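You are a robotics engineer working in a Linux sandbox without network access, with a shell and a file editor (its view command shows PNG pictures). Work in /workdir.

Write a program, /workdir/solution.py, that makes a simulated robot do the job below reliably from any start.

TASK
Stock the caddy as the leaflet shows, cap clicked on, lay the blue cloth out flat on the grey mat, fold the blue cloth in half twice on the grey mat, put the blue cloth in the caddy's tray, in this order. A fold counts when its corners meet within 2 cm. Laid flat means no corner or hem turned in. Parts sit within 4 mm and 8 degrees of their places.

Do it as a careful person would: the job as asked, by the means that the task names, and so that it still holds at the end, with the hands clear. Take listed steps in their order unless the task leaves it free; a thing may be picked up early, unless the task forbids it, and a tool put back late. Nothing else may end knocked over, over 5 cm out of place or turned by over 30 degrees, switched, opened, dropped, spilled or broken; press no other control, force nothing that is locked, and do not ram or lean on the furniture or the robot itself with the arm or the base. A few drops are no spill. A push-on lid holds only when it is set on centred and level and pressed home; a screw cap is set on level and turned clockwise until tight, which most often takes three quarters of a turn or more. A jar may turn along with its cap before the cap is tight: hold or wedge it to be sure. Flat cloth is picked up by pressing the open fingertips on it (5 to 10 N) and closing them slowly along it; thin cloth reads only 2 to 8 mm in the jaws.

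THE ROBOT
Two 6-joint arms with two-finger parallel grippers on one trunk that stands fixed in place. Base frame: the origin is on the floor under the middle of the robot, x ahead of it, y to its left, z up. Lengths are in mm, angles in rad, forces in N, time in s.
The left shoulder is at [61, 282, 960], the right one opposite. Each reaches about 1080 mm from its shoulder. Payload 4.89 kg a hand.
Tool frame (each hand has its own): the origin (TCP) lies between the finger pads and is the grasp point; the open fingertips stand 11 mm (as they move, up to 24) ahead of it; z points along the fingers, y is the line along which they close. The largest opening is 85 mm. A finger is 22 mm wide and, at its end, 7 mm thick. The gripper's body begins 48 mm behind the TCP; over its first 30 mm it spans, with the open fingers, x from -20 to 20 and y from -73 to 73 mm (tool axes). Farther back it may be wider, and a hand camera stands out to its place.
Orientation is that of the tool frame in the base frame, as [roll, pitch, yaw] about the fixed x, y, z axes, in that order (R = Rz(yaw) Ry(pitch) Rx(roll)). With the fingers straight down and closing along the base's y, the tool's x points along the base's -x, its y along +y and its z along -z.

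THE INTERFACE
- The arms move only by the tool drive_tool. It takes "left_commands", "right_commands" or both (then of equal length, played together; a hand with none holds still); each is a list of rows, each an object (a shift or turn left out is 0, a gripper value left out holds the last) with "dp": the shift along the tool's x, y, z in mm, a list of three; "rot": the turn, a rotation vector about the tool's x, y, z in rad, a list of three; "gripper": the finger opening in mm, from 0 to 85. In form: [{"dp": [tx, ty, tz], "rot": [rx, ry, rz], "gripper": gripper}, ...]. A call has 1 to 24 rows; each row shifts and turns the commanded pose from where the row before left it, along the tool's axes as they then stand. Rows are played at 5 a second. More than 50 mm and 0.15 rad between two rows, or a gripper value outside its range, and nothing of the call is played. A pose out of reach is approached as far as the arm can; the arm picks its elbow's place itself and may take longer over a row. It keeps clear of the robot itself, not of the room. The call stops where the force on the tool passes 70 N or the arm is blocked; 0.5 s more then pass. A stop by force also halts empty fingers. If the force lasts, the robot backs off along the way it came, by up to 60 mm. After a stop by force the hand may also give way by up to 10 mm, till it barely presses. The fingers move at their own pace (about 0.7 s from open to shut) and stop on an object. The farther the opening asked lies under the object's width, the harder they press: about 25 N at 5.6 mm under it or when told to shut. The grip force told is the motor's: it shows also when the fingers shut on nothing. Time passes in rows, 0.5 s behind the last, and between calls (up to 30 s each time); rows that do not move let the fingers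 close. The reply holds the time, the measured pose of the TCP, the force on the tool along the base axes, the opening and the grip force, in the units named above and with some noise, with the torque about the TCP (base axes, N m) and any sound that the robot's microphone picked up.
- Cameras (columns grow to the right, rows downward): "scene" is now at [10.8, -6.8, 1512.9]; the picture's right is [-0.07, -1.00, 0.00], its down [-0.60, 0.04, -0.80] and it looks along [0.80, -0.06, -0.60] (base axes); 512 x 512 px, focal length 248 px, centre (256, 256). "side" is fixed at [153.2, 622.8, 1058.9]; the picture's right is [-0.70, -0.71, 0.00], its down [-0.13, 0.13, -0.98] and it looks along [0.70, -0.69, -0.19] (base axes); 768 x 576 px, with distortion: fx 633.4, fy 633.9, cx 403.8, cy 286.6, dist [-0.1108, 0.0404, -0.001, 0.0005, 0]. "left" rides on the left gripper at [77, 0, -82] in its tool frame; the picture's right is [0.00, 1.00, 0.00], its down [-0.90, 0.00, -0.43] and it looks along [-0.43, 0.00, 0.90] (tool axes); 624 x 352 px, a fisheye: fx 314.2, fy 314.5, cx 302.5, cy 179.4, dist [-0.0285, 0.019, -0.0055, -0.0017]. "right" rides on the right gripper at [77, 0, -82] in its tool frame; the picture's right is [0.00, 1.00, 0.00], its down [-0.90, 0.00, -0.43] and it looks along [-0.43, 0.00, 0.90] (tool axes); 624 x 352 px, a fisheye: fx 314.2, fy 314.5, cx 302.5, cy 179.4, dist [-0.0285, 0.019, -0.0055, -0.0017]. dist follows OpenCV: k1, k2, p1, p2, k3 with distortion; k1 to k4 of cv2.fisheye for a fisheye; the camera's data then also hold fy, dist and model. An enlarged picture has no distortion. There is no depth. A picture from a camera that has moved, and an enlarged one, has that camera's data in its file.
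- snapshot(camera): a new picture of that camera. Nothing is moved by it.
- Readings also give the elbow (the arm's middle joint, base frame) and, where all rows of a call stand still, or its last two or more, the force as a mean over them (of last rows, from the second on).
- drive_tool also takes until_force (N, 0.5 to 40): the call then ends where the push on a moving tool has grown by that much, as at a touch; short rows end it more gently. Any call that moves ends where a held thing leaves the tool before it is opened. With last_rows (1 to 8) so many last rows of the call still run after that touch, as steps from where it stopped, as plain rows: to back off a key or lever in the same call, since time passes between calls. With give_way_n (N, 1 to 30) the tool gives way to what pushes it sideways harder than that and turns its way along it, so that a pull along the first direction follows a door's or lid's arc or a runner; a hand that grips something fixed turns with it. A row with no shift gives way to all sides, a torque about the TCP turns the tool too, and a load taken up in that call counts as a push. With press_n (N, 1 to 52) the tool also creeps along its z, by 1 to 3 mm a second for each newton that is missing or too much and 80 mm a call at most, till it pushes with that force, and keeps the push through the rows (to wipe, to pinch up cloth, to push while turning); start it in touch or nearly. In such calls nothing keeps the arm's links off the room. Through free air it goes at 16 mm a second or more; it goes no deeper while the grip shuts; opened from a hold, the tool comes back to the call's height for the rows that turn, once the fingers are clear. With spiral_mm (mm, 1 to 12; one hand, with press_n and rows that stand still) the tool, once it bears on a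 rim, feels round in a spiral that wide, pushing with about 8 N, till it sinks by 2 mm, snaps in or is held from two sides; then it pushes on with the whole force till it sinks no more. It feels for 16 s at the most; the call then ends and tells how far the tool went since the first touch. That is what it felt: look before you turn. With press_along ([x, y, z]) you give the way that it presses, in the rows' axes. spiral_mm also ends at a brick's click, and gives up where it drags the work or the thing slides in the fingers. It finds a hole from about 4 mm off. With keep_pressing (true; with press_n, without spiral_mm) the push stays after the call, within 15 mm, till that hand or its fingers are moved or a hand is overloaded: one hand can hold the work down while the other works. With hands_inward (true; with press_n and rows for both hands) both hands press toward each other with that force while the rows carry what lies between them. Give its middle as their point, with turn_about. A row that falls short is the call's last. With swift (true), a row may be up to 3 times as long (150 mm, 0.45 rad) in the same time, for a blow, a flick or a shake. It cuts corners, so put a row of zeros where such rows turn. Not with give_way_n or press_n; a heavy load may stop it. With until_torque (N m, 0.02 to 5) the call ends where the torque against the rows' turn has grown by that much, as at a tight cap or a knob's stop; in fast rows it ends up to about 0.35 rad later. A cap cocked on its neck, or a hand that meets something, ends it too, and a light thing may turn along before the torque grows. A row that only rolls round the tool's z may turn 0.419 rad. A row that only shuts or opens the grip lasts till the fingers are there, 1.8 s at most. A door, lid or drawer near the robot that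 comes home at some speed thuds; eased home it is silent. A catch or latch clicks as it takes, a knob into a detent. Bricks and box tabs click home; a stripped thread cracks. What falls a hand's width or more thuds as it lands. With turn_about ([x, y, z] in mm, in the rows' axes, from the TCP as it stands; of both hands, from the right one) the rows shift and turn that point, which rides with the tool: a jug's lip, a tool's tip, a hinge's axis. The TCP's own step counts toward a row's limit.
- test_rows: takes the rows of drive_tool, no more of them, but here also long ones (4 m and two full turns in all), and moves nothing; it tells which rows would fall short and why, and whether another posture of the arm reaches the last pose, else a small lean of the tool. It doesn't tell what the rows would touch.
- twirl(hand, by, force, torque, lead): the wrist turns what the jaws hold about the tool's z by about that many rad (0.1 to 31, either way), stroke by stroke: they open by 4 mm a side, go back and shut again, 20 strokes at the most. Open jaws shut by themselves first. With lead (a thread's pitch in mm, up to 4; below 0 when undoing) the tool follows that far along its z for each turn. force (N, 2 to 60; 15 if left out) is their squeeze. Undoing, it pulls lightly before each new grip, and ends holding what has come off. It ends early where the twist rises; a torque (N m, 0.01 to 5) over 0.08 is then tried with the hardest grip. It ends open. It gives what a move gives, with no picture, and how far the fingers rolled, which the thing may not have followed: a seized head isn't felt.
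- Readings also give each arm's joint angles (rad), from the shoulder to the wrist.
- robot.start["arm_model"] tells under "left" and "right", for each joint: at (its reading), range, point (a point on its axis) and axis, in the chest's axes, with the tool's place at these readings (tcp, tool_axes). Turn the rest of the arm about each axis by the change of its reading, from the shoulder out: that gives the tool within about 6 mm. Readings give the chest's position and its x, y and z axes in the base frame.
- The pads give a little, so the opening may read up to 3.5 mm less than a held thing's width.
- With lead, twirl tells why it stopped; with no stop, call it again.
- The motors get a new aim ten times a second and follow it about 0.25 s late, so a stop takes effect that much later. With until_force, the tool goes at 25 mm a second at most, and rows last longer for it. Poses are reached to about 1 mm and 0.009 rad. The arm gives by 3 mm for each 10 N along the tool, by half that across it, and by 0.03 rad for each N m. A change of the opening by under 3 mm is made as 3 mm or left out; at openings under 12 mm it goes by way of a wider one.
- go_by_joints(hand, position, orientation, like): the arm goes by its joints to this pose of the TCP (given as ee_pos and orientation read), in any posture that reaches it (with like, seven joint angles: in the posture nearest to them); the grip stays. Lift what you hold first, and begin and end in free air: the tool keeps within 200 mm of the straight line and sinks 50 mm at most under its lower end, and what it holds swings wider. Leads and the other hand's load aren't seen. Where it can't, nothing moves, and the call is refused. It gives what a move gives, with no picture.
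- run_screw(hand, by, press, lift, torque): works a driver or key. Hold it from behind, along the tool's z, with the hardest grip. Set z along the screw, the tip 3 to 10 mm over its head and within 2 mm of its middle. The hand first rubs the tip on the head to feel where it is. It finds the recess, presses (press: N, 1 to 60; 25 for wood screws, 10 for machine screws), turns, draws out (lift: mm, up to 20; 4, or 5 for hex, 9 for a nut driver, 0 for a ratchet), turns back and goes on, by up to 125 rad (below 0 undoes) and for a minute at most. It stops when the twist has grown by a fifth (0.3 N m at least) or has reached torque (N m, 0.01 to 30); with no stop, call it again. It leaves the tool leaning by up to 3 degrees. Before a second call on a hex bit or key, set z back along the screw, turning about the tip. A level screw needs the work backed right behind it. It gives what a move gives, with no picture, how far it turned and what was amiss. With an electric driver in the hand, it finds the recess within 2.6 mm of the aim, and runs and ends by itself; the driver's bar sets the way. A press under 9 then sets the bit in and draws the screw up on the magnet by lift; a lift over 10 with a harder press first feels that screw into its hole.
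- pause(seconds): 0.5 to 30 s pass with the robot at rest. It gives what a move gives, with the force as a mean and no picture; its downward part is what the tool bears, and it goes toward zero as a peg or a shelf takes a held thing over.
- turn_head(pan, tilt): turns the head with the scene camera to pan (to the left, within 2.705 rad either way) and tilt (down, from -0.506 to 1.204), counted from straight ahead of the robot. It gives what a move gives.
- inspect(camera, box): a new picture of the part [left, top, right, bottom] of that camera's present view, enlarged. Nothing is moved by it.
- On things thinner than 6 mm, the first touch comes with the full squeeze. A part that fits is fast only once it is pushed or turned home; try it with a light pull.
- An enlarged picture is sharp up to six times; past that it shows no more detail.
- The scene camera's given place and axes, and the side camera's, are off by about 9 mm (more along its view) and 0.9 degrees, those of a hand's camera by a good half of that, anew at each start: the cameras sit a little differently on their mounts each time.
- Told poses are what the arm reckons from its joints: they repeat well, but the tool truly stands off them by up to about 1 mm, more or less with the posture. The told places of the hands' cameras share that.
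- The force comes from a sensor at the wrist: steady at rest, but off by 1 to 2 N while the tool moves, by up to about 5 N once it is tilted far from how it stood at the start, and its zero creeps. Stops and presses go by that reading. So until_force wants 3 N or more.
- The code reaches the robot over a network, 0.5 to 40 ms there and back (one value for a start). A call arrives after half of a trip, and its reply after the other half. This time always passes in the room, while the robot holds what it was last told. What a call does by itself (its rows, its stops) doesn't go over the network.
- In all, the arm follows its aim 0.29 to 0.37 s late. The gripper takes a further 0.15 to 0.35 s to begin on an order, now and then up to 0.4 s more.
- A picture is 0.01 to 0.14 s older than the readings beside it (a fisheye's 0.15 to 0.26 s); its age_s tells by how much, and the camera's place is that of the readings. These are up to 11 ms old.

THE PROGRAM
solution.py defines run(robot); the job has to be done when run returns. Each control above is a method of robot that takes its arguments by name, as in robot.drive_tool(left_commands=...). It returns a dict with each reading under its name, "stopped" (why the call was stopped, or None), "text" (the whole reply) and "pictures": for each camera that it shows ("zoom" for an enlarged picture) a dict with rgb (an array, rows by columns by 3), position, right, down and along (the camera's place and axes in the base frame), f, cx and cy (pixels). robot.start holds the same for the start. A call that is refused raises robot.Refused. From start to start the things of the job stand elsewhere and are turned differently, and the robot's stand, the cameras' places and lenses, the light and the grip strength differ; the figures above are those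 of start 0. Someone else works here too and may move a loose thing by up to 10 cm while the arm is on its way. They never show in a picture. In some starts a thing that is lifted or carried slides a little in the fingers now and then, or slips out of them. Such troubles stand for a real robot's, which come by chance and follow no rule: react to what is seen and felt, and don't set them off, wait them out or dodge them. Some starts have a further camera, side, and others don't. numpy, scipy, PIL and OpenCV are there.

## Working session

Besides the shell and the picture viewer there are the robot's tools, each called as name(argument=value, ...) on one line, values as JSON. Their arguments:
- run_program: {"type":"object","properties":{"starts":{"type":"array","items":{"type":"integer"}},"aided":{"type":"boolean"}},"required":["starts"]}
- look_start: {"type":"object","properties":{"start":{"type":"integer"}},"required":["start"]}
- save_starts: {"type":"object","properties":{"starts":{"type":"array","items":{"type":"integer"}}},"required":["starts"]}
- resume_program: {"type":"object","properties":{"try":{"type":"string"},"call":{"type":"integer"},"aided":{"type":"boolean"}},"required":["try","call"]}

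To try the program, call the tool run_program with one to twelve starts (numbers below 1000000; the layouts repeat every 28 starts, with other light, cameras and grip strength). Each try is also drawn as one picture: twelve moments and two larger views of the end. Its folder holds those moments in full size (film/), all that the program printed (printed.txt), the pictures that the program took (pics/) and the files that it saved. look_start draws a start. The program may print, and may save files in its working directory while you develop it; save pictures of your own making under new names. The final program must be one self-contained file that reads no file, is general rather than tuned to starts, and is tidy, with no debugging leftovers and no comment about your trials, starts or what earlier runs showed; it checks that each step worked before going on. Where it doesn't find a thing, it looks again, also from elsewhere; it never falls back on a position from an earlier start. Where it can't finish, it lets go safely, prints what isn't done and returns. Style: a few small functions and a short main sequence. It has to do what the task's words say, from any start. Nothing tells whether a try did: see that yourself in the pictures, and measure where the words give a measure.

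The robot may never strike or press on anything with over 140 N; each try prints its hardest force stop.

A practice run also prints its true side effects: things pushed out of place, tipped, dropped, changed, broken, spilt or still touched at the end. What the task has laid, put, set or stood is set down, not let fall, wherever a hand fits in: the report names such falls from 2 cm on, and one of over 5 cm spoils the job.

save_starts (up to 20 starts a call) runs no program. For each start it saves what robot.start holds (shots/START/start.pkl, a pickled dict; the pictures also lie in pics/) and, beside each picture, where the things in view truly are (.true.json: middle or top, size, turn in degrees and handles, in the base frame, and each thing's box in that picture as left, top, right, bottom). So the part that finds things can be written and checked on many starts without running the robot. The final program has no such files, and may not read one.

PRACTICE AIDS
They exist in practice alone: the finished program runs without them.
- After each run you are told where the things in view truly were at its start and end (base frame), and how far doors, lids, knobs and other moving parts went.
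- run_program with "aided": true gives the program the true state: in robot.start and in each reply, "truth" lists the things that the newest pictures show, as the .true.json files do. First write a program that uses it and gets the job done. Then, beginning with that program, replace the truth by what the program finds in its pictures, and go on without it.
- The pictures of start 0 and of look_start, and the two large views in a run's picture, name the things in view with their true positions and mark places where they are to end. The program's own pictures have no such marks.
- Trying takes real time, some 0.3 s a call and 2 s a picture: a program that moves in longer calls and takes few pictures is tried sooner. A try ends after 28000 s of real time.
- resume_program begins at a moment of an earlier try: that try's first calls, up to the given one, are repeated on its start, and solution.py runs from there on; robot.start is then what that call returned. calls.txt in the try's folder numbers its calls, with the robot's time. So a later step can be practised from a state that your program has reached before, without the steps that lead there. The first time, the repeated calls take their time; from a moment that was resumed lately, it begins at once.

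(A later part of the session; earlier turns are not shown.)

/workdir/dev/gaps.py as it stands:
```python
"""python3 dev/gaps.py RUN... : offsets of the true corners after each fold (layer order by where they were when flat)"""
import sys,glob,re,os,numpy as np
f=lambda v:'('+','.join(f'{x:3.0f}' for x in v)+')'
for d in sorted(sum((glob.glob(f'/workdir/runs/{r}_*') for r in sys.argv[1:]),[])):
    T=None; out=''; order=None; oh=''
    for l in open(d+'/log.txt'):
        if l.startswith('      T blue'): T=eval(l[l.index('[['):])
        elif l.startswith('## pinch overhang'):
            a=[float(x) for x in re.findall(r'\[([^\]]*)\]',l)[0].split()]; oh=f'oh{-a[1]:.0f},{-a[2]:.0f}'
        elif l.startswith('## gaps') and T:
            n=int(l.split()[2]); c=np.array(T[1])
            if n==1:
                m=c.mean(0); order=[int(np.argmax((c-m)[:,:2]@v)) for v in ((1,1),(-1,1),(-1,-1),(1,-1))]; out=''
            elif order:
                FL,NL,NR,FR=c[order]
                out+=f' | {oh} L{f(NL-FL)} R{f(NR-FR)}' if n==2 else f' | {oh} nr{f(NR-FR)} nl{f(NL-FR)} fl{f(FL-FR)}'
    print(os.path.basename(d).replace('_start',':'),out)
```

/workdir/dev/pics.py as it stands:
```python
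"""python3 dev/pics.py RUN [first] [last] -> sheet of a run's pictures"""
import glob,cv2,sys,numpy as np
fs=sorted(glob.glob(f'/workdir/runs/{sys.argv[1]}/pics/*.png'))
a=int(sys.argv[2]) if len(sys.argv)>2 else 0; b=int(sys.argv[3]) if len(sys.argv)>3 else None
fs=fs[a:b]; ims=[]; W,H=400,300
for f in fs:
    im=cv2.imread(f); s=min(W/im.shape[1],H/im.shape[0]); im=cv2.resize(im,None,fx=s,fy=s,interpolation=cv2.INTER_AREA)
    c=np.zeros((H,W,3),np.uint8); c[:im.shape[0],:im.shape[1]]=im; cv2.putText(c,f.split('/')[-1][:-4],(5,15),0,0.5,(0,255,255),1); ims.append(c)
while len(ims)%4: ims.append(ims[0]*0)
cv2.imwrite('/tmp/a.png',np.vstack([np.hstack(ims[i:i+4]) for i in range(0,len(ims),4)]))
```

run_program(starts=[112,113,114,115,116,117,118,119,120,121,122,123], aided=true)

```text
start 112: the program ran to its end; ended at 949 s after 489 calls; force stops 0; side effects: none; picture: runs/080_start112/film.png
truly, at the start (base frame, mm): screen cleaner middle [870.0, 331.0, 786.0], turned -112.0 degrees; dust blower middle [939.0, 270.0, 796.0], turned -98.0 degrees; lens brush middle [836.0, 212.0, 787.0], turned -99.0 degrees; swab tube middle [947.0, 328.0, 781.0], turned -90.0 degrees; sprayer cap middle [975.0, 194.0, 753.0], turned -81.0 degrees; blue cloth middle [756.0, 256.0, 757.0], its own corners [[801.0, 354.0, 741.0], [755.0, 279.0, 741.0], [644.0, 172.0, 741.0], [820.0, 243.0, 741.0]], 21% lying open; grey mat top [825.0, -50.0, 740.0], turned -90.0 degrees; caddy's tray top [775.0, -372.0, 744.0], turned -90.0 degrees; screen care caddy middle [800.0, -372.0, 753.0], turned -90.0 degrees
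truly, at the end (base frame, mm): screen cleaner middle [907.0, -288.0, 790.0], turned -107.0 degrees; dust blower middle [908.0, -351.0, 800.0], turned -164.0 degrees; lens brush middle [908.0, -407.0, 791.0], turned -100.0 degrees; swab tube middle [908.0, -457.0, 785.0], turned -90.0 degrees; sprayer cap middle [907.0, -288.0, 829.0], turned -80.0 degrees; blue cloth middle [771.0, -372.0, 748.0], its own corners [[842.0, -295.0, 748.0], [836.0, -296.0, 747.0], [837.0, -296.0, 746.0], [840.0, -304.0, 745.0]], 26% lying open; grey mat top [825.0, -50.0, 740.0], turned -90.0 degrees; caddy's tray top [774.0, -372.0, 744.0], turned -90.0 degrees; screen care caddy middle [799.0, -371.0, 753.0], turned -90.0 degrees

start 113: the program ran to its end; ended at 818 s after 427 calls; force stops 0; side effects: none; picture: runs/080_start113/film.png
truly, at the start (base frame, mm): screen cleaner middle [1001.0, 185.0, 786.0], turned -68.0 degrees; dust blower middle [864.0, 264.0, 796.0], turned -91.0 degrees; lens brush middle [948.0, 209.0, 787.0], turned -77.0 degrees; swab tube middle [855.0, 364.0, 781.0], turned -53.0 degrees; sprayer cap middle [856.0, 199.0, 753.0], turned -101.0 degrees; blue cloth middle [756.0, 256.0, 757.0], its own corners [[801.0, 354.0, 741.0], [755.0, 279.0, 741.0], [644.0, 172.0, 741.0], [820.0, 243.0, 741.0]], 21% lying open; grey mat top [825.0, -50.0, 740.0], turned -90.0 degrees; caddy's tray top [775.0, -372.0, 744.0], turned -90.0 degrees
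truly, at the end (base frame, mm): screen cleaner middle [906.0, -290.0, 790.0], turned -68.0 degrees; dust blower middle [907.0, -353.0, 800.0], turned -90.0 degrees; lens brush middle [906.0, -408.0, 791.0], turned -78.0 degrees; swab tube middle [907.0, -458.0, 785.0], turned -55.0 degrees; sprayer cap middle [906.0, -290.0, 829.0], turned -85.0 degrees; blue cloth middle [774.0, -375.0, 748.0], its own corners [[851.0, -312.0, 747.0], [839.0, -302.0, 756.0], [841.0, -298.0, 746.0], [845.0, -306.0, 746.0]], 26% lying open; grey mat top [825.0, -50.0, 740.0], turned -90.0 degrees; caddy's tray top [774.0, -373.0, 744.0], turned -90.0 degrees; screen care caddy middle [799.0, -372.0, 753.0], turned -90.0 degrees
Stopped: the lens brush is not seen in its place. Not done: the last check of the parts

start 114: the program ran to its end; ended at 850 s after 432 calls; force stops 0; side effects: none; picture: runs/080_start114/film.png
truly, at the start (base frame, mm): screen cleaner middle [837.0, 355.0, 786.0], turned -72.0 degrees; dust blower middle [867.0, 267.0, 796.0], turned -64.0 degrees; lens brush middle [825.0, 197.0, 787.0], turned -100.0 degrees; swab tube middle [951.0, 243.0, 781.0], turned -56.0 degrees; sprayer cap middle [921.0, 175.0, 753.0], turned -79.0 degrees; blue cloth middle [756.0, 256.0, 757.0], its own corners [[801.0, 354.0, 741.0], [755.0, 279.0, 741.0], [644.0, 172.0, 741.0], [820.0, 243.0, 741.0]], 21% lying open; grey mat top [825.0, -50.0, 740.0], turned -90.0 degrees; caddy's tray top [775.0, -372.0, 744.0], turned -90.0 degrees; screen care caddy middle [800.0, -372.0, 753.0], turned -90.0 degrees
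truly, at the end (base frame, mm): screen cleaner middle [909.0, -291.0, 790.0], turned -72.0 degrees; dust blower middle [908.0, -353.0, 800.0], turned -63.0 degrees; lens brush middle [909.0, -409.0, 791.0], turned -100.0 degrees; swab tube middle [908.0, -458.0, 785.0], turned -57.0 degrees; sprayer cap middle [909.0, -291.0, 829.0], turned -78.0 degrees; blue cloth middle [772.0, -375.0, 748.0], its own corners [[845.0, -306.0, 745.0], [838.0, -303.0, 754.0], [838.0, -298.0, 750.0], [837.0, -299.0, 748.0]], 26% lying open; grey mat top [825.0, -50.0, 740.0], turned -90.0 degrees; caddy's tray top [775.0, -372.0, 744.0], turned -90.0 degrees; screen care caddy middle [800.0, -372.0, 753.0], turned -90.0 degrees
Stopped: the lens brush is not seen in its place. Not done: the last check of the parts

start 115: the program ran to its end; ended at 966 s after 478 calls; force stops 0; side effects: none; picture: runs/080_start115/film.png
truly, at the start (base frame, mm): screen cleaner middle [1017.0, 274.0, 786.0], turned -91.0 degrees; dust blower middle [879.0, 230.0, 796.0], turned -98.0 degrees; lens brush middle [944.0, 190.0, 787.0], turned -130.0 degrees; swab tube middle [958.0, 297.0, 781.0], turned -54.0 degrees; sprayer cap middle [826.0, 161.0, 753.0], turned -88.0 degrees; blue cloth middle [756.0, 256.0, 757.0], its own corners [[801.0, 354.0, 741.0], [755.0, 279.0, 741.0], [644.0, 172.0, 741.0], [820.0, 243.0, 741.0]], 21% lying open; grey mat top [825.0, -50.0, 740.0], turned -90.0 degrees; caddy's tray top [775.0, -372.0, 744.0], turned -90.0 degrees; screen care caddy middle [800.0, -372.0, 753.0], turned -90.0 degrees
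truly, at the end (base frame, mm): screen cleaner middle [909.0, -292.0, 790.0], turned -98.0 degrees; dust blower middle [909.0, -354.0, 800.0], turned -99.0 degrees; lens brush middle [909.0, -411.0, 791.0], turned -130.0 degrees; swab tube middle [907.0, -459.0, 785.0], turned -55.0 degrees; sprayer cap middle [909.0, -292.0, 829.0], turned -88.0 degrees; blue cloth middle [774.0, -377.0, 748.0], its own corners [[847.0, -306.0, 750.0], [842.0, -304.0, 748.0], [843.0, -303.0, 746.0], [842.0, -310.0, 745.0]], 26% lying open; grey mat top [825.0, -50.0, 740.0], turned -90.0 degrees; caddy's tray top [775.0, -373.0, 744.0], turned -90.0 degrees; screen care caddy middle [800.0, -373.0, 753.0], turned -90.0 degrees

start 116: the program ran to its end; ended at 813 s after 427 calls; force stops 0; side effects: none; picture: runs/080_start116/film.png
truly, at the start (base frame, mm): screen cleaner middle [833.0, 322.0, 786.0], turned -112.0 degrees; dust blower middle [911.0, 234.0, 796.0], turned -111.0 degrees; lens brush middle [918.0, 172.0, 787.0], turned -79.0 degrees; swab tube middle [946.0, 350.0, 781.0], turned -123.0 degrees; sprayer cap middle [835.0, 187.0, 753.0], turned -81.0 degrees; blue cloth middle [756.0, 256.0, 757.0], its own corners [[801.0, 354.0, 741.0], [755.0, 279.0, 741.0], [644.0, 172.0, 741.0], [820.0, 243.0, 741.0]], 21% lying open; grey mat top [825.0, -50.0, 740.0], turned -90.0 degrees; caddy's tray top [775.0, -372.0, 744.0], turned -90.0 degrees
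truly, at the end (base frame, mm): screen cleaner middle [908.0, -290.0, 790.0], turned -106.0 degrees; dust blower middle [908.0, -353.0, 800.0], turned -101.0 degrees; lens brush middle [908.0, -408.0, 791.0], turned -80.0 degrees; swab tube middle [908.0, -458.0, 785.0], turned -124.0 degrees; sprayer cap middle [908.0, -290.0, 829.0], turned -79.0 degrees; blue cloth middle [775.0, -374.0, 748.0], its own corners [[848.0, -307.0, 745.0], [842.0, -300.0, 754.0], [841.0, -297.0, 747.0], [839.0, -300.0, 746.0]], 26% lying open; grey mat top [825.0, -50.0, 740.0], turned -90.0 degrees; caddy's tray top [775.0, -372.0, 744.0], turned -90.0 degrees; screen care caddy middle [800.0, -372.0, 753.0], turned -90.0 degrees

start 117: the program ran to its end; ended at 968 s after 495 calls; force stops 0; side effects: none; picture: runs/080_start117/film.png
truly, at the start (base frame, mm): screen cleaner middle [871.0, 349.0, 786.0], turned -117.0 degrees; dust blower middle [857.0, 277.0, 796.0], turned -107.0 degrees; lens brush middle [900.0, 216.0, 787.0], turned -90.0 degrees; swab tube middle [1006.0, 361.0, 781.0], turned -85.0 degrees; sprayer cap middle [865.0, 166.0, 753.0], turned -99.0 degrees; blue cloth middle [756.0, 256.0, 757.0], its own corners [[801.0, 354.0, 741.0], [755.0, 279.0, 741.0], [644.0, 172.0, 741.0], [820.0, 243.0, 741.0]], 21% lying open; grey mat top [825.0, -50.0, 740.0], turned -90.0 degrees; caddy's tray top [775.0, -372.0, 744.0], turned -90.0 degrees; screen care caddy middle [800.0, -372.0, 753.0], turned -90.0 degrees
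truly, at the end (base frame, mm): screen cleaner middle [908.0, -291.0, 790.0], turned -121.0 degrees; dust blower middle [908.0, -353.0, 800.0], turned 121.0 degrees; lens brush middle [908.0, -409.0, 791.0], turned -78.0 degrees; swab tube middle [908.0, -459.0, 785.0], turned -78.0 degrees; sprayer cap middle [908.0, -291.0, 829.0], turned -101.0 degrees; blue cloth middle [776.0, -372.0, 748.0], its own corners [[848.0, -305.0, 746.0], [844.0, -299.0, 754.0], [843.0, -294.0, 747.0], [842.0, -301.0, 746.0]], 26% lying open; grey mat top [825.0, -50.0, 740.0], turned -90.0 degrees; caddy's tray top [775.0, -372.0, 744.0], turned -90.0 degrees; screen care caddy middle [800.0, -372.0, 753.0], turned -90.0 degrees

start 118: the program ran to its end; ended at 806 s after 421 calls; force stops 0; side effects: none; picture: runs/080_start118/film.png
truly, at the start (base frame, mm): screen cleaner middle [945.0, 303.0, 786.0], turned -123.0 degrees; dust blower middle [941.0, 228.0, 796.0], turned -82.0 degrees; lens brush middle [830.0, 167.0, 787.0], turned -58.0 degrees; swab tube middle [824.0, 351.0, 781.0], turned -59.0 degrees; sprayer cap middle [848.0, 224.0, 753.0], turned -79.0 degrees; blue cloth middle [756.0, 256.0, 757.0], its own corners [[801.0, 354.0, 741.0], [755.0, 279.0, 741.0], [644.0, 172.0, 741.0], [820.0, 243.0, 741.0]], 21% lying open; grey mat top [825.0, -50.0, 740.0], turned -90.0 degrees; caddy's tray top [775.0, -372.0, 744.0], turned -90.0 degrees; screen care caddy middle [800.0, -372.0, 753.0], turned -90.0 degrees
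truly, at the end (base frame, mm): screen cleaner middle [908.0, -290.0, 790.0], turned -108.0 degrees; dust blower middle [910.0, -353.0, 800.0], turned -82.0 degrees; lens brush middle [909.0, -408.0, 791.0], turned -57.0 degrees; swab tube middle [908.0, -458.0, 785.0], turned -60.0 degrees; sprayer cap middle [908.0, -290.0, 829.0], turned -78.0 degrees; blue cloth middle [774.0, -376.0, 748.0], its own corners [[849.0, -311.0, 745.0], [841.0, -302.0, 754.0], [841.0, -298.0, 746.0], [839.0, -303.0, 745.0]], 26% lying open; grey mat top [825.0, -50.0, 740.0], turned -90.0 degrees; caddy's tray top [775.0, -372.0, 744.0], turned -90.0 degrees; screen care caddy middle [800.0, -372.0, 753.0], turned -90.0 degrees

start 119: the program ran to its end; ended at 843 s after 430 calls; force stops 0; side effects: none; picture: runs/080_start119/film.png
truly, at the start (base frame, mm): screen cleaner middle [868.0, 356.0, 786.0], turned -71.0 degrees; dust blower middle [886.0, 280.0, 796.0], turned -78.0 degrees; lens brush middle [824.0, 203.0, 787.0], turned -101.0 degrees; swab tube middle [1014.0, 339.0, 781.0], turned -62.0 degrees; sprayer cap middle [878.0, 191.0, 753.0], turned -72.0 degrees; blue cloth middle [756.0, 256.0, 757.0], its own corners [[801.0, 354.0, 741.0], [755.0, 279.0, 741.0], [644.0, 172.0, 741.0], [820.0, 243.0, 741.0]], 21% lying open; grey mat top [825.0, -50.0, 740.0], turned -90.0 degrees; caddy's tray top [775.0, -372.0, 744.0], turned -90.0 degrees; screen care caddy middle [800.0, -372.0, 753.0], turned -90.0 degrees
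truly, at the end (base frame, mm): screen cleaner middle [908.0, -290.0, 790.0], turned -72.0 degrees; dust blower middle [908.0, -353.0, 800.0], turned -78.0 degrees; lens brush middle [909.0, -410.0, 791.0], turned -100.0 degrees; swab tube middle [908.0, -459.0, 785.0], turned -62.0 degrees; sprayer cap middle [908.0, -290.0, 829.0], turned -88.0 degrees; blue cloth middle [772.0, -379.0, 748.0], its own corners [[847.0, -312.0, 745.0], [837.0, -306.0, 757.0], [838.0, -302.0, 746.0], [838.0, -305.0, 745.0]], 25% lying open; grey mat top [825.0, -50.0, 740.0], turned -90.0 degrees; caddy's tray top [775.0, -372.0, 744.0], turned -90.0 degrees; screen care caddy middle [800.0, -372.0, 753.0], turned -90.0 degrees
Stopped: the lens brush is not seen in its place. Not done: the last check of the parts

start 120: the program ran to its end; ended at 911 s after 450 calls; force stops 0; side effects: none; picture: runs/080_start120/film.png
truly, at the start (base frame, mm): screen cleaner middle [841.0, 284.0, 786.0], turned -52.0 degrees; dust blower middle [947.0, 229.0, 796.0], turned -85.0 degrees; lens brush middle [868.0, 213.0, 787.0], turned -62.0 degrees; swab tube middle [917.0, 282.0, 781.0], turned -92.0 degrees; sprayer cap middle [823.0, 184.0, 753.0], turned -79.0 degrees; blue cloth middle [756.0, 256.0, 757.0], its own corners [[801.0, 354.0, 741.0], [755.0, 279.0, 741.0], [644.0, 172.0, 741.0], [820.0, 243.0, 741.0]], 21% lying open; grey mat top [825.0, -50.0, 740.0], turned -90.0 degrees; caddy's tray top [775.0, -372.0, 744.0], turned -90.0 degrees; screen care caddy middle [800.0, -372.0, 753.0], turned -90.0 degrees
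truly, at the end (base frame, mm): screen cleaner middle [909.0, -292.0, 790.0], turned -55.0 degrees; dust blower middle [908.0, -353.0, 800.0], turned -1.0 degrees; lens brush middle [908.0, -409.0, 791.0], turned -18.0 degrees; swab tube middle [908.0, -459.0, 785.0], turned -92.0 degrees; sprayer cap middle [909.0, -292.0, 829.0], turned -78.0 degrees; blue cloth middle [771.0, -375.0, 749.0], its own corners [[846.0, -309.0, 745.0], [838.0, -302.0, 754.0], [837.0, -298.0, 750.0], [838.0, -304.0, 748.0]], 26% lying open; grey mat top [825.0, -50.0, 740.0], turned -90.0 degrees; caddy's tray top [775.0, -373.0, 744.0], turned -90.0 degrees; screen care caddy middle [800.0, -373.0, 753.0], turned -90.0 degrees

start 121: the program ran to its end; ended at 43 s after 25 calls; force stops 0; side effects: none; picture: runs/080_start121/film.png
truly, at the start (base frame, mm): screen cleaner middle [833.0, 190.0, 786.0], turned -98.0 degrees; dust blower middle [927.0, 246.0, 796.0], turned -68.0 degrees; lens brush middle [978.0, 187.0, 787.0], turned -103.0 degrees; swab tube middle [858.0, 281.0, 781.0], turned -81.0 degrees; sprayer cap middle [899.0, 161.0, 753.0], turned -85.0 degrees; blue cloth middle [756.0, 256.0, 757.0], its own corners [[801.0, 354.0, 741.0], [755.0, 279.0, 741.0], [644.0, 172.0, 741.0], [820.0, 243.0, 741.0]], 21% lying open; grey mat top [825.0, -50.0, 740.0], turned -90.0 degrees; caddy's tray top [775.0, -372.0, 744.0], turned -90.0 degrees; screen care caddy middle [800.0, -372.0, 753.0], turned -90.0 degrees
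truly, at the end (base frame, mm): screen cleaner middle [833.0, 190.0, 786.0], turned -98.0 degrees; dust blower middle [927.0, 246.0, 796.0], turned -68.0 degrees; lens brush middle [978.0, 187.0, 787.0], turned -103.0 degrees; swab tube middle [858.0, 281.0, 781.0], turned -81.0 degrees; sprayer cap middle [899.0, 161.0, 753.0], turned -85.0 degrees; blue cloth middle [756.0, 256.0, 757.0], its own corners [[801.0, 354.0, 741.0], [755.0, 279.0, 741.0], [644.0, 172.0, 741.0], [820.0, 243.0, 741.0]], 21% lying open; grey mat top [825.0, -50.0, 740.0], turned -90.0 degrees; caddy's tray top [775.0, -372.0, 744.0], turned -90.0 degrees; screen care caddy middle [800.0, -372.0, 753.0], turned -90.0 degrees
Stopped: the mat's edges are not seen. Not done: stocking the caddy; laying out, folding and stowing the cloth; the last check of the parts

start 122: the program ran to its end; ended at 884 s after 446 calls; force stops 0; side effects: none; picture: runs/080_start122/film.png
truly, at the start (base frame, mm): screen cleaner middle [850.0, 239.0, 786.0], turned -103.0 degrees; dust blower middle [923.0, 257.0, 796.0], turned -53.0 degrees; lens brush middle [946.0, 166.0, 787.0], turned -95.0 degrees; swab tube middle [1038.0, 342.0, 781.0], turned -116.0 degrees; sprayer cap middle [884.0, 161.0, 753.0], turned -74.0 degrees; blue cloth middle [756.0, 256.0, 757.0], its own corners [[801.0, 354.0, 741.0], [755.0, 279.0, 741.0], [644.0, 172.0, 741.0], [820.0, 243.0, 741.0]], 21% lying open; grey mat top [825.0, -50.0, 740.0], turned -90.0 degrees; caddy's tray top [775.0, -372.0, 744.0], turned -90.0 degrees; screen care caddy middle [800.0, -372.0, 753.0], turned -90.0 degrees
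truly, at the end (base frame, mm): screen cleaner middle [908.0, -290.0, 790.0], turned -102.0 degrees; dust blower middle [909.0, -354.0, 800.0], turned -53.0 degrees; lens brush middle [909.0, -409.0, 791.0], turned -95.0 degrees; swab tube middle [910.0, -459.0, 785.0], turned -117.0 degrees; sprayer cap middle [908.0, -290.0, 829.0], turned -74.0 degrees; blue cloth middle [773.0, -370.0, 748.0], its own corners [[843.0, -295.0, 749.0], [839.0, -294.0, 748.0], [841.0, -294.0, 746.0], [841.0, -302.0, 745.0]], 26% lying open; grey mat top [825.0, -50.0, 740.0], turned -90.0 degrees; caddy's tray top [775.0, -372.0, 744.0], turned -90.0 degrees; screen care caddy middle [800.0, -372.0, 753.0], turned -90.0 degrees

start 123: the program ran to its end; ended at 864 s after 436 calls; force stops 0; side effects: none; picture: runs/080_start123/film.png
truly, at the start (base frame, mm): screen cleaner middle [1026.0, 309.0, 786.0], turned -79.0 degrees; dust blower middle [897.0, 282.0, 796.0], turned -85.0 degrees; lens brush middle [806.0, 174.0, 787.0], turned -102.0 degrees; swab tube middle [957.0, 357.0, 781.0], turned -78.0 degrees; sprayer cap middle [937.0, 170.0, 753.0], turned -103.0 degrees; blue cloth middle [756.0, 256.0, 757.0], its own corners [[801.0, 354.0, 741.0], [755.0, 279.0, 741.0], [644.0, 172.0, 741.0], [820.0, 243.0, 741.0]], 21% lying open; grey mat top [825.0, -50.0, 740.0], turned -90.0 degrees; caddy's tray top [775.0, -372.0, 744.0], turned -90.0 degrees; screen care caddy middle [800.0, -372.0, 753.0], turned -90.0 degrees
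truly, at the end (base frame, mm): screen cleaner middle [910.0, -289.0, 790.0], turned -79.0 degrees; dust blower middle [909.0, -353.0, 800.0], turned -85.0 degrees; lens brush middle [909.0, -408.0, 791.0], turned -103.0 degrees; swab tube middle [909.0, -459.0, 785.0], turned -78.0 degrees; sprayer cap middle [910.0, -289.0, 829.0], turned -74.0 degrees; blue cloth middle [774.0, -376.0, 748.0], its own corners [[849.0, -311.0, 745.0], [842.0, -302.0, 754.0], [844.0, -300.0, 750.0], [841.0, -305.0, 748.0]], 26% lying open; grey mat top [825.0, -50.0, 740.0], turned -90.0 degrees; caddy's tray top [775.0, -372.0, 744.0], turned -90.0 degrees; screen care caddy middle [800.0, -372.0, 753.0], turned -90.0 degrees
Stopped: the lens brush is not seen in its place. Not done: the last check of the parts
```

```bash
cd /workdir; python3 dev/gaps.py 080; python3 dev/sum.py 080; for s in 113 114 119 123; do grep "^## home" runs/080_start$s/log.txt | tail -3; done; grep "^##" runs/080_start121/log.txt
```

```text
080:112  | oh38,18 L( -1,  3,  4) R( -3,  2,  5) | oh19,23 nr( -3, -3,  2) nl(  1, -2,  3) fl( -3,  0,  8) | oh17,12 nr( -6, -1, -1) nl( -5, -1, -2) fl( -2, -9, -3)
080:113  | oh25,23 L( -2, -3,  5) R( -1, -3,  9) | oh21,26 nr(  3,  1,  7) nl(  0,  5,  7) fl(  0,  8,  9) | oh15,24 nr(  2,  4,-10) nl(  6, -4,-10) fl( 12,-10, -9)
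080:114  | oh26,22 L( -4, -3,  4) R(  0, -4,  4) | oh19,23 nr(  4,  1,  1) nl(  8,  2,  3) fl(  5,  7,  8) | oh15,27 nr(  0,  5, -4) nl( -1,  4, -6) fl(  7, -3, -9)
080:115  | oh31,30 L(  3,  1,  1) R(-18,  2, 15) | oh15,16 nr( -1, -2,  4) nl(  6, -1,  7) fl(  3, -4,  8) | oh21,21 nr( -5,  2, -2) nl( -4,  3, -4) fl( -5, -4, -5)
080:116  | oh25,25 L( -4, -3,  5) R(  0, -2,  9) | oh27,29 nr(  2,  2,  5) nl(  1,  2,  7) fl(  1,  6,  9) | oh13,27 nr( -1,  3, -7) nl( -3,  0, -8) fl(  6, -7, -9)
080:117  | oh26,23 L(  0, -5,  3) R(  1, -3, 10) | oh24,26 nr(  4,  1,  3) nl(  1,  3,  4) fl(  1,  5,  6) | oh13,27 nr( -1,  5, -7) nl( -2, -2, -8) fl(  4, -6, -8)
080:118  | oh26,24 L( -5,  0,  2) R(  0, -1, 12) | oh20,25 nr(  1,  2,  9) nl( -1,  4, 10) fl( -1,  8, 12) | oh14,28 nr(  0,  4, -8) nl( -2, -1, -9) fl(  8, -9, -9)
080:119  | oh26,24 L( -5, -2,  4) R( -4, -2, 12) | oh19,24 nr(  2,  1,  8) nl(  3,  4, 11) fl(  3,  9, 13) | oh16,26 nr(  1,  4,-11) nl(  1,  1,-12) fl( 10, -6,-12)
080:120  | oh25,25 L( -6, -2,  9) R(  1, -2,  8) | oh24,25 nr(  3,  1,  2) nl(  2,  1,  4) fl(  1,  6,  8) | oh13,29 nr( -1,  4, -4) nl(  0, -2, -6) fl(  8, -7, -9)
080:121 
080:122  | oh25,24 L(  0,  1,  5) R(  0,  2,  6) | oh16,16 nr( -3, -1,  2) nl(  3,  2,  4) fl( -1,  1,  7) | oh17,22 nr( -4,  1, -1) nl( -2,  1, -3) fl( -2, -7, -4)
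080:123  | oh27,23 L( -4, -5,  6) R(  3, -3,  3) | oh23,27 nr(  2,  3,  2) nl(  2,  0,  3) fl( -2,  8,  8) | oh15,29 nr(  2,  2, -4) nl( -1, -3, -6) fl(  7, -9, -9)
112 rounds 3 slips 1 1:4/0.98 2:6/6 4:5/9 4:9/10 tilt [0, 0, 0, 0, 0]
113 rounds 2 slips 0 1:5/0.98 2:4/10 4:6/12 4:5/18 tilt [0, 0, 0, 0, 0]
114 rounds 2 slips 0 1:4/1.0 2:6/6 4:4/12 4:5/12 tilt [0, 0, 0, 0, 0]
115 rounds 3 slips 0 1:5/1.0 2:6/24 4:3/9 4:4/8 tilt [0, 0, 0, 0, 0]
116 rounds 2 slips 0 1:4/1.0 2:4/9 4:5/11 4:6/13 tilt [0, 0, 0, 0, 0]
117 rounds 2 slips 1 1:4/0.98 2:4/10 4:3/8 4:6/12 tilt [0, 0, 0, 0, 0]
118 rounds 2 slips 0 1:4/0.99 2:4/12 4:4/14 4:5/15 tilt [0, 0, 0, 0, 0]
119 rounds 2 slips 0 1:4/0.99 2:5/13 4:6/16 4:5/17 tilt [0, 0, 0, 0, 0]
120 rounds 2 slips 1 1:3/0.98 2:4/11 4:4/10 4:6/15 tilt [0, 0, 0, 0, 0]
121 rounds 0 slips 0 tilt []
122 rounds 3 slips 0 1:3/1.0 2:6/6 4:5/7 4:5/9 tilt [0, 0, 0, 0, 0]
123 rounds 2 slips 0 1:4/0.99 2:5/9 4:5/11 4:6/15 tilt [0, 0, 0, 0, 0]
## home sprayer cap [-1. -2.  0.] 0.832
## home dust blower [-1.25 -1.75  0.  ] 0.357
## home lens brush [-19.5  17.    0. ] 0.280
## home sprayer cap [ 0.5  -0.75  0.  ] 0.849
## home dust blower [-0.25 -1.    0.  ] 0.454
## home lens brush [-19.25  15.     0.  ] 0.332
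## home sprayer cap [-0.5 -0.5  0. ] 0.840
## home dust blower [-1.25 -1.5   0.  ] 0.381
## home lens brush [-18.75  14.75   0.  ] 0.288
## home sprayer cap [0.75 1.25 0.  ] 0.853
## home dust blower [ 0. -1.  0.] 0.455
## home lens brush [-19.5 -14.    0. ] 0.317
## calib right [-1.57 -1.46  0.22  0.   -0.   -0.  ] ([825.01 -25.94 740.11], 0.033) 5
```

```bash
cd /workdir; python3 dev/pics.py 080_start121; cat dev/off.py; cat runs/080_start121/log.txt | cut -c1-200
```

```text
"""offline helpers: load src and a run's pictures"""
import glob,json,re,cv2,numpy as np
G={}
exec(''.join(open(f).read()+'\n' for f in sorted(glob.glob('/workdir/src/*.py')))+'\ndef trace(*a): pass\n',G); globals().update(G)
def load(run):
    L=open(f'/workdir/runs/{run}/log.txt').read().split('\n')
    m=[np.array(eval(x)) for x in re.findall(r'\[[^\]]*,[^\]]*\]',next(l for l in L if l.startswith('## table')))][:3]
    g=eval(next(l for l in L if l.startswith('## gains'))[9:]); mounts=dict(zip(('scene','left','right'),m))
    calls=[(l.split()[0],l.split()[3][7:]) for l in L if l[:1].isdigit() and l.split()[2] in('inspe','snaps')]
    fs=sorted(glob.glob(f'/workdir/runs/{run}/pics/*.png'),key=lambda f:int(f.split('/')[-1].split('_')[0]))
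    fs=fs[len(fs)-len(calls):]
    def view(call):
        k=[c for c,_ in calls].index(str(call)); f=fs[k]; d=json.load(open(f[:-4]+'.json')); d['rgb']=cv2.imread(f)[...,::-1]
        return View(d,mounts[calls[k][1]],np.array(g[calls[k][1]]))
    return L,view
1 1.5 drive left=4 l[599.1, 480.8, 1099.8] F[0.6, 0.0, -0.6] w85.2 g0.1
2 3.5 drive right=7 r[600.5, -480.6, 1100.3] F[0.1, 0.3, 0.0] w85.2 g0.0
3 4.6 turn_ pan=-0.05 tilt=0.72
4 None snaps camera=scene
5 None inspe camera=scene box=[183, 225, 336, 318]
6 8.6 drive right=15 r[741.7, -110.2, 810.6] F[-0.3, 0.6, 0.5] w0.0 g20.0
      T leaflet [[1164.0, -94.0, 873.0], 0]
7 11.4 drive right=20 until_force=4 r[742.1, -110.4, 763.9] F[-0.4, 0.3, 1.1] w0.0 g20.7 !! stopped in row 12 (right hand): the force on the tool changed by as much as was asked; the commanded pose no
8 12.3 drive right=1 r[741.9, -110.6, 768.0] F[-0.3, 0.1, -0.2] w0.0 g20.5
9 14.0 drive right=8 until_force=4 r[742.1, -110.5, 763.9] F[-0.5, 0.2, 0.7] w0.0 g20.5 !! stopped in row 6 (right hand): the force on the tool changed by as much as was asked; the commanded pose now 
10 14.8 drive right=1 r[742.1, -110.3, 767.9] F[-0.5, -0.2, 0.3] w0.0 g20.2
11 17.7 drive right=11 r[730.8, -51.0, 1029.9] F[-0.3, 0.1, 0.0] w84.9 g0.0
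12 18.9 drive right=3 r[731.7, -51.1, 1030.5] F[0.0, 0.4, -0.2] w84.9 g0.0
13 None snaps camera=right
14 22.8 drive right=16 r[670.8, 69.7, 906.0] F[0.0, 0.3, 0.4] w84.9 g0.0
15 24.1 drive right=3 r[671.9, 68.5, 904.8] F[-0.4, 0.4, 0.0] w84.9 g0.1
16 None snaps camera=right
17 29.5 drive right=24 r[672.7, -200.2, 905.2] F[-0.1, 0.4, 0.0] w84.9 g0.0
18 31.0 drive right=4 r[672.7, -211.5, 905.3] F[-0.5, 0.3, 0.1] w84.9 g0.0
19 None snaps camera=right
20 33.8 drive right=11 r[852.5, -200.4, 905.3] F[-0.8, 0.3, 0.1] w84.9 g0.1
21 None snaps camera=right
22 39.1 drive right=23 r[863.3, -189.8, 905.6] F[0.3, 0.4, 0.1] w84.9 g0.0
23 40.4 drive right=3 r[863.1, -190.8, 904.4] F[-0.4, 0.2, 0.4] w84.9 g0.1
24 None snaps camera=right
25 43.2 drive right=10 r[600.0, -481.3, 1099.2] F[0.3, 0.1, 0.1] w84.9 g0.1
## calib right [-1.57 -1.46  0.22  0.   -0.   -0.  ] ([825.01 -25.94 740.11], 0.033) 5
```

View /tmp/a.png

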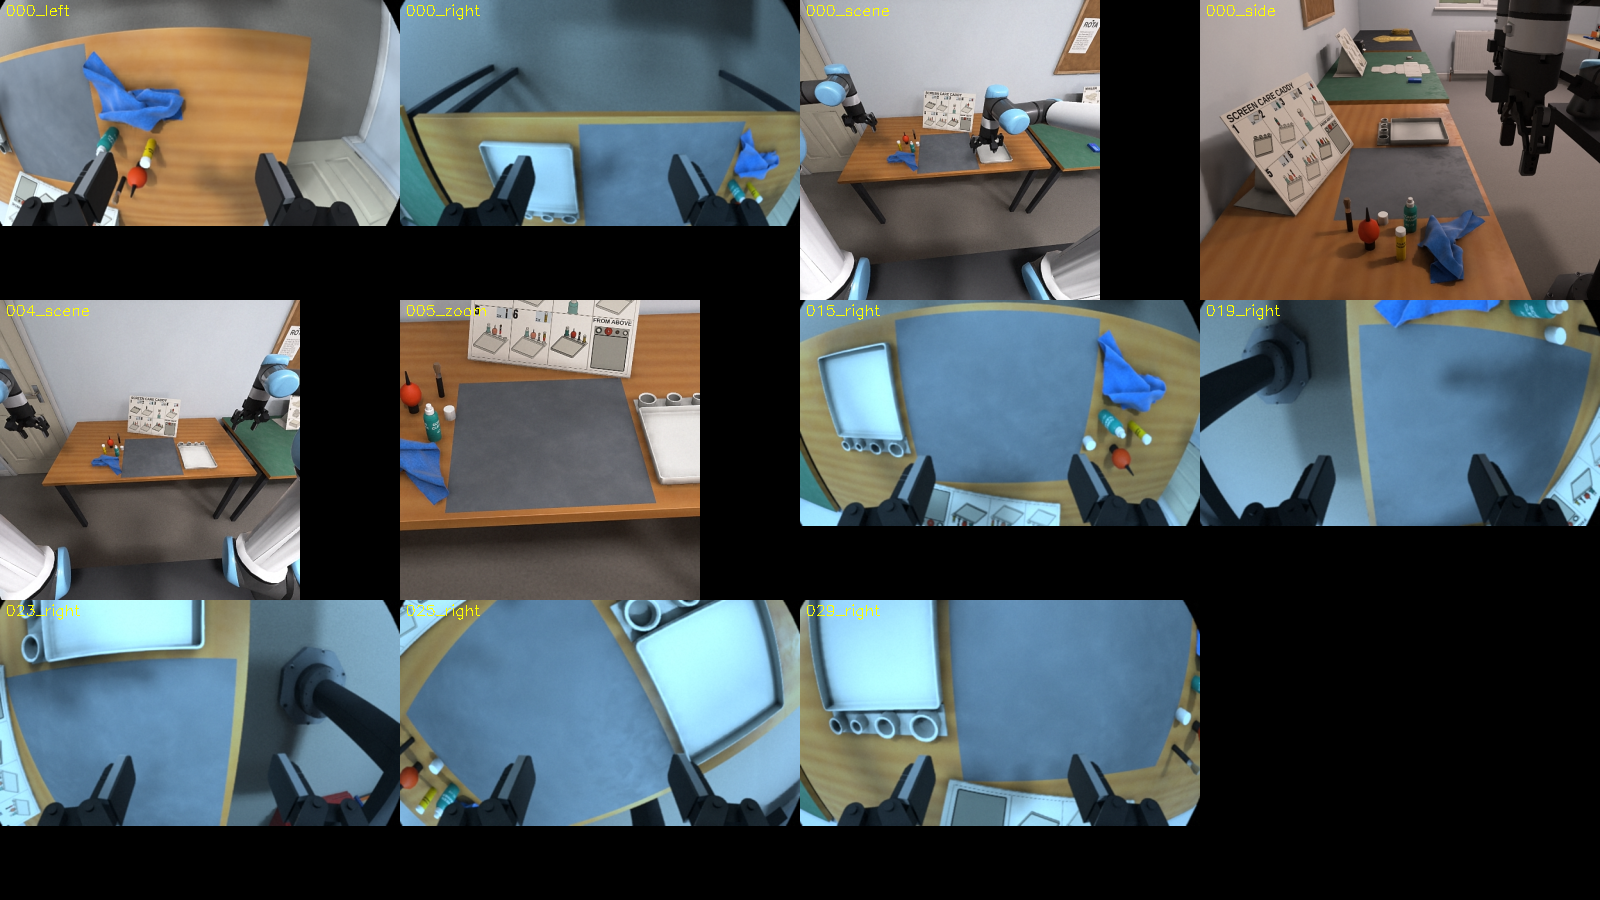

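```bash
cd /workdir; grep -n "T blue\|^## " runs/080_start115/log.txt | sed -n '/gaps 1/,$p' | cut -c1-200 | head -70; cat dev/at.py; grep -h "^## gains" runs/07[0-9]*/log.txt runs/080*/log.txt runs/06*/log.txt | sort -u | cut -c10- | head -70; ls shots | wc -l
```

```text
560:## gaps 1 0.996 [293.94 296.23 295.12 293.85] [2.63 2.63 4.51 1.73]
563:## pinch overhang [329.84  34.24  36.89 333.34] [295.61 297.3  296.45 293.67]
573:      T blue cloth [[739.0, -35.0, 741.0], [[888.0, -185.0, 741.0], [601.0, -183.0, 729.0], [591.0, 112.0, 743.0], [886.0, 111.0, 741.0]], 0.98, 747.0]
575:      T blue cloth [[739.0, -36.0, 741.0], [[887.0, -186.0, 741.0], [600.0, -183.0, 729.0], [591.0, 112.0, 743.0], [885.0, 110.0, 741.0]], 0.99, 747.0]
580:## pinch overhang [277.23 -24.77 -24.01 278.  ] [302.01 296.02 302.01 296.4 ]
586:      T blue cloth [[736.0, -36.0, 741.0], [[884.0, -187.0, 741.0], [593.0, -182.0, 744.0], [588.0, 110.0, 749.0], [883.0, 110.0, 741.0]], 1.0, 749.0]
587:## pinch {'left': (2.1, 23.9), 'right': (8.4, 17.5)}
589:      T blue cloth [[736.0, -36.0, 741.0], [[884.0, -187.0, 741.0], [599.0, -182.0, 728.0], [588.0, 111.0, 741.0], [883.0, 110.0, 741.0]], 0.99, 747.0]
594:## pinch overhang [275.2  -27.36 -28.51 275.99] [302.56 294.54 304.53 297.39]
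600:      T blue cloth [[734.0, -36.0, 741.0], [[882.0, -187.0, 741.0], [593.0, -181.0, 742.0], [585.0, 111.0, 749.0], [881.0, 110.0, 741.0]], 0.99, 750.0]
601:## pinch {'left': (2.1, 23.4), 'right': (10.1, 23.9)}
603:      T blue cloth [[734.0, -36.0, 740.0], [[882.0, -187.0, 741.0], [601.0, -182.0, 724.0], [589.0, 111.0, 728.0], [881.0, 110.0, 741.0]], 0.97, 747.0]
608:## pinch overhang [272.22 -30.78 -30.   273.01] [303.01 294.18 303.05 297.59]
614:      T blue cloth [[730.0, -36.0, 741.0], [[877.0, -188.0, 741.0], [602.0, -179.0, 744.0], [583.0, 110.0, 750.0], [878.0, 109.0, 741.0]], 0.98, 750.0]
615:## pinch {'left': (2.1, 23.9), 'right': (2.3, 23.5)}
617:      T blue cloth [[790.0, -37.0, 762.0], [[877.0, -188.0, 741.0], [798.0, -183.0, 819.0], [799.0, 109.0, 841.0], [878.0, 109.0, 741.0]], 0.53, 841.0]
619:      T blue cloth [[807.0, -38.0, 744.0], [[878.0, -187.0, 741.0], [852.0, -184.0, 746.0], [852.0, 109.0, 769.0], [876.0, 110.0, 741.0]], 0.5, 769.0]
621:      T blue cloth [[809.0, -38.0, 743.0], [[882.0, -186.0, 741.0], [865.0, -184.0, 756.0], [880.0, 110.0, 742.0], [877.0, 109.0, 741.0]], 0.5, 756.0]
623:      T blue cloth [[809.0, -38.0, 743.0], [[882.0, -186.0, 741.0], [864.0, -184.0, 756.0], [880.0, 110.0, 742.0], [877.0, 109.0, 741.0]], 0.5, 756.0]
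629:## gaps 2 1.011 [296.96 143.82 303.72 149.4 ] [1.95 1.89 2.67 3.53]
632:## pinch overhang [279.51 271.37 133.09 121.62] [297.57 138.3  303.27 157.93]
640:      T blue cloth [[809.0, -38.0, 743.0], [[882.0, -186.0, 741.0], [865.0, -184.0, 756.0], [880.0, 110.0, 742.0], [877.0, 109.0, 741.0]], 0.5, 756.0]
642:      T blue cloth [[809.0, -38.0, 743.0], [[882.0, -186.0, 741.0], [865.0, -184.0, 756.0], [881.0, 109.0, 742.0], [877.0, 109.0, 741.0]], 0.5, 756.0]
644:      T blue cloth [[743.0, -37.0, 743.0], [[890.0, 35.0, 741.0], [887.0, 19.0, 756.0], [598.0, 35.0, 743.0], [600.0, 31.0, 739.0]], 0.5, 756.0]
646:      T blue cloth [[742.0, -37.0, 743.0], [[889.0, 36.0, 741.0], [887.0, 19.0, 756.0], [596.0, 36.0, 742.0], [597.0, 32.0, 738.0]], 0.51, 756.0]
651:## pinch overhang [280.28 -15.35 -15.98 287.52] [295.64 148.46 303.5  149.34]
657:      T blue cloth [[739.0, -37.0, 742.0], [[888.0, 35.0, 741.0], [885.0, 17.0, 756.0], [593.0, 36.0, 747.0], [594.0, 32.0, 746.0]], 0.5, 756.0]
658:## pinch {'left': (2.7, 23.3), 'right': (2.7, 24.0)}
660:      T blue cloth [[797.0, -37.0, 764.0], [[888.0, 35.0, 741.0], [886.0, 17.0, 756.0], [805.0, 35.0, 842.0], [805.0, 31.0, 843.0]], 0.27, 846.0]
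662:      T blue cloth [[819.0, -37.0, 745.0], [[888.0, 35.0, 741.0], [886.0, 32.0, 748.0], [873.0, 36.0, 763.0], [872.0, 32.0, 764.0]], 0.25, 767.0]
664:      T blue cloth [[820.0, -38.0, 744.0], [[886.0, 36.0, 741.0], [885.0, 34.0, 744.0], [892.0, 36.0, 746.0], [890.0, 33.0, 749.0]], 0.26, 757.0]
666:      T blue cloth [[820.0, -38.0, 744.0], [[886.0, 36.0, 741.0], [885.0, 34.0, 745.0], [892.0, 35.0, 748.0], [889.0, 32.0, 749.0]], 0.26, 757.0]
672:## gaps 4 1.040 [149.23 150.46 151.68 150.16] [1.52 1.47 1.52 2.13]
675:## caddy ([ 775.81 -371.54  740.13], 0.000) 0.884
677:## pinch overhang [287.44 139.9  143.94 300.59] [147.65 149.51 156.7  151.51]
684:      T blue cloth [[820.0, -38.0, 744.0], [[886.0, 36.0, 741.0], [885.0, 34.0, 745.0], [892.0, 35.0, 748.0], [890.0, 32.0, 749.0]], 0.26, 757.0]
686:      T blue cloth [[820.0, -38.0, 744.0], [[886.0, 36.0, 741.0], [885.0, 34.0, 746.0], [892.0, 35.0, 748.0], [890.0, 32.0, 750.0]], 0.26, 757.0]
688:      T blue cloth [[663.0, -97.0, 743.0], [[730.0, -24.0, 741.0], [729.0, -27.0, 746.0], [736.0, -25.0, 749.0], [733.0, -28.0, 750.0]], 0.26, 755.0]
690:      T blue cloth [[662.0, -97.0, 743.0], [[730.0, -24.0, 741.0], [729.0, -27.0, 746.0], [736.0, -25.0, 748.0], [733.0, -28.0, 750.0]], 0.26, 754.0]
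694:## pinch overhang [130.56 -21.37 -21.42 138.83] [151.99 148.46 160.26 152.54]
700:      T blue cloth [[657.0, -96.0, 744.0], [[726.0, -24.0, 741.0], [725.0, -26.0, 746.0], [730.0, -25.0, 749.0], [726.0, -28.0, 750.0]], 0.26, 758.0]
701:## pinch {'right': (4.0, 24.0)}
703:      T blue cloth [[726.0, -135.0, 850.0], [[761.0, -71.0, 783.0], [763.0, -86.0, 778.0], [766.0, -89.0, 773.0], [777.0, -94.0, 780.0]], 0.07, 929.0]
705:      T blue cloth [[773.0, -181.0, 847.0], [[843.0, -159.0, 779.0], [835.0, -174.0, 774.0], [834.0, -178.0, 769.0], [837.0, -189.0, 777.0]], 0.07, 925.0]
707:      T blue cloth [[773.0, -181.0, 847.0], [[843.0, -160.0, 779.0], [835.0, -175.0, 774.0], [834.0, -179.0, 769.0], [837.0, -190.0, 777.0]], 0.07, 925.0]
708:## follow ([ 772.81 -371.54  740.13], -0.004) 0.795 0.828
710:      T blue cloth [[774.0, -366.0, 752.0], [[846.0, -298.0, 750.0], [842.0, -297.0, 748.0], [843.0, -297.0, 746.0], [842.0, -303.0, 745.0]], 0.21, 785.0]
712:      T blue cloth [[774.0, -371.0, 751.0], [[846.0, -302.0, 750.0], [841.0, -300.0, 748.0], [842.0, -300.0, 746.0], [842.0, -307.0, 745.0]], 0.22, 779.0]
714:      T blue cloth [[774.0, -377.0, 748.0], [[847.0, -306.0, 750.0], [842.0, -304.0, 748.0], [843.0, -303.0, 746.0], [842.0, -310.0, 745.0]], 0.26, 762.0]
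720:## gaps 4 1.059 [153.35 148.71 151.61 153.74] [3.46 2.79 3.21 2.26]
724:## home sprayer cap [ 0.   -2.25  0.  ] 0.821
728:## home dust blower [ 0.5 -1.5  0. ] 0.316
732:## home lens brush [-0.5   1.75  0.  ] 0.352
736:## home swab tube [-2.75 -2.    0.  ] 0.541
"""python3 dev/at.py run:call ... : the head's (or any) picture taken at a logged call, cropped to the cloth"""
import cv2,glob,json,sys,numpy as np
ims=[]; W,H=530,380
for a in sys.argv[1:]:
    run,call=a.split(':')
    calls=[l.split()[0] for l in open(f'/workdir/runs/{run}/log.txt') if l[0].isdigit() and l.split()[2] in('inspe','snaps')]
    fs=sorted(glob.glob(f'/workdir/runs/{run}/pics/*.png'),key=lambda f:int(f.split('/')[-1].split('_')[0]))
    fs=fs[len(fs)-len(calls):]
    f=fs[calls.index(call)]
    im=cv2.imread(f); b=(im[...,0].astype(int)-im[...,2]>50); b=cv2.morphologyEx(b.astype(np.uint8),cv2.MORPH_OPEN,np.ones((9,9)))
    n,lab,st,_=cv2.connectedComponentsWithStats(b)
    if n>1:
        x,y,ww,hh,_=st[1+np.argmax(st[1:,4])]; im=im[max(0,y-15):y+hh+15,max(0,x-15):x+ww+15]
    s=min(W/im.shape[1],H/im.shape[0]); im=cv2.resize(im,None,fx=s,fy=s,interpolation=cv2.INTER_AREA)
    c=np.zeros((H,W,3),np.uint8); c[:im.shape[0],:im.shape[1]]=im[:H,:W]; cv2.putText(c,a[4:]+' '+f.split('/')[-1][:3],(5,15),0,0.5,(0,255,255),1); ims.append(c)
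while len(ims)%3: ims.append(ims[0]*0)
cv2.imwrite('/tmp/a.png',np.vstack([np.hstack(ims[i:i+3]) for i in range(0,len(ims),3)]))
{'scene': [0.844, 1.0, 1.147], 'left': [0.88, 1.0, 1.093], 'right': [0.906, 1.0, 1.099]}
{'scene': [0.855, 1.0, 1.114], 'left': [0.906, 1.0, 1.073], 'right': [0.964, 1.0, 1.046]}
{'scene': [0.887, 1.0, 1.068], 'left': [0.964, 1.0, 1.008], 'right': [0.97, 1.0, 1.008]}
{'scene': [0.899, 1.0, 1.093], 'left': [0.931, 1.0, 1.073], 'right': [0.909, 1.0, 1.083]}
{'scene': [0.934, 1.0, 1.069], 'left': [0.958, 1.0, 1.069], 'right': [0.983, 1.0, 1.03]}
{'scene': [0.941, 1.0, 1.015], 'left': [0.923, 1.0, 1.033], 'right': [0.948, 1.0, 1.012]}
{'scene': [0.947, 1.0, 1.045], 'left': [0.994, 1.0, 1.045], 'right': [0.926, 1.0, 1.064]}
{'scene': [0.953, 1.0, 1.042], 'left': [0.93, 1.0, 1.065], 'right': [0.985, 1.0, 1.033]}
{'scene': [0.958, 1.0, 0.964], 'left': [0.971, 1.0, 0.982], 'right': [0.973, 1.0, 0.971]}
{'scene': [0.962, 1.0, 1.034], 'left': [0.978, 1.0, 1.027], 'right': [0.981, 1.0, 1.022]}
{'scene': [0.968, 1.0, 1.002], 'left': [0.974, 1.0, 1.008], 'right': [1.006, 1.0, 0.98]}
{'scene': [0.971, 1.0, 1.064], 'left': [0.968, 1.0, 1.034], 'right': [1.019, 1.0, 1.034]}
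{'scene': [0.979, 1.0, 0.994], 'left': [1.011, 1.0, 1.002], 'right': [0.983, 1.0, 1.022]}
{'scene': [0.98, 1.0, 1.026], 'left': [0.963, 1.0, 1.028], 'right': [0.946, 1.0, 1.051]}
{'scene': [0.981, 1.0, 1.03], 'left': [1.004, 1.0, 1.014], 'right': [1.0, 1.0, 1.006]}
{'scene': [0.983, 1.0, 1.021], 'left': [0.949, 1.0, 1.03], 'right': [0.958, 1.0, 1.049]}
{'scene': [0.989, 1.0, 0.961], 'left': [0.99, 1.0, 0.977], 'right': [0.993, 1.0, 0.97]}
{'scene': [0.99, 1.0, 1.002], 'left': [1.004, 1.0, 0.988], 'right': [1.023, 1.0, 1.015]}
{'scene': [0.992, 1.0, 1.013], 'left': [0.965, 1.0, 1.017], 'right': [1.077, 1.0, 0.962]}
{'scene': [0.996, 1.0, 0.997], 'left': [1.066, 1.0, 0.981], 'right': [0.968, 1.0, 1.022]}
{'scene': [1.003, 1.0, 0.986], 'left': [1.007, 1.0, 0.989], 'right': [1.01, 1.0, 0.976]}
{'scene': [1.006, 1.0, 1.034], 'left': [1.014, 1.0, 1.019], 'right': [1.032, 1.0, 1.048]}
{'scene': [1.008, 1.0, 0.982], 'left': [1.082, 1.0, 0.955], 'right': [0.977, 1.0, 1.006]}
{'scene': [1.011, 1.0, 0.955], 'left': [1.016, 1.0, 0.961], 'right': [0.96, 1.0, 0.975]}
{'scene': [1.011, 1.0, 0.975], 'left': [1.006, 1.0, 0.99], 'right': [1.047, 1.0, 0.978]}
{'scene': [1.012, 1.0, 0.975], 'left': [1.005, 1.0, 0.99], 'right': [1.047, 1.0, 0.976]}
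{'scene': [1.013, 1.0, 0.962], 'left': [0.909, 1.0, 1.041], 'right': [1.028, 1.0, 0.99]}
{'scene': [1.024, 1.0, 0.962], 'left': [1.03, 1.0, 0.979], 'right': [1.019, 1.0, 0.967]}
{'scene': [1.024, 1.0, 1.02], 'left': [0.939, 1.0, 1.05], 'right': [0.975, 1.0, 1.045]}
{'scene': [1.025, 1.0, 1.003], 'left': [0.961, 1.0, 1.041], 'right': [1.008, 1.0, 1.024]}
{'scene': [1.028, 1.0, 0.95], 'left': [1.052, 1.0, 0.948], 'right': [0.992, 1.0, 0.986]}
{'scene': [1.029, 1.0, 0.994], 'left': [0.989, 1.0, 1.015], 'right': [1.014, 1.0, 0.994]}
{'scene': [1.034, 1.0, 0.959], 'left': [1.013, 1.0, 0.964], 'right': [0.988, 1.0, 0.984]}
{'scene': [1.036, 1.0, 0.972], 'left': [1.026, 1.0, 0.956], 'right': [1.036, 1.0, 0.948]}
{'scene': [1.047, 1.0, 0.99], 'left': [1.03, 1.0, 0.996], 'right': [1.036, 1.0, 0.991]}
{'scene': [1.054, 1.0, 0.973], 'left': [1.038, 1.0, 0.989], 'right': [1.066, 1.0, 0.979]}
{'scene': [1.06, 1.0, 1.002], 'left': [1.037, 1.0, 0.97], 'right': [1.028, 1.0, 0.978]}
28
```

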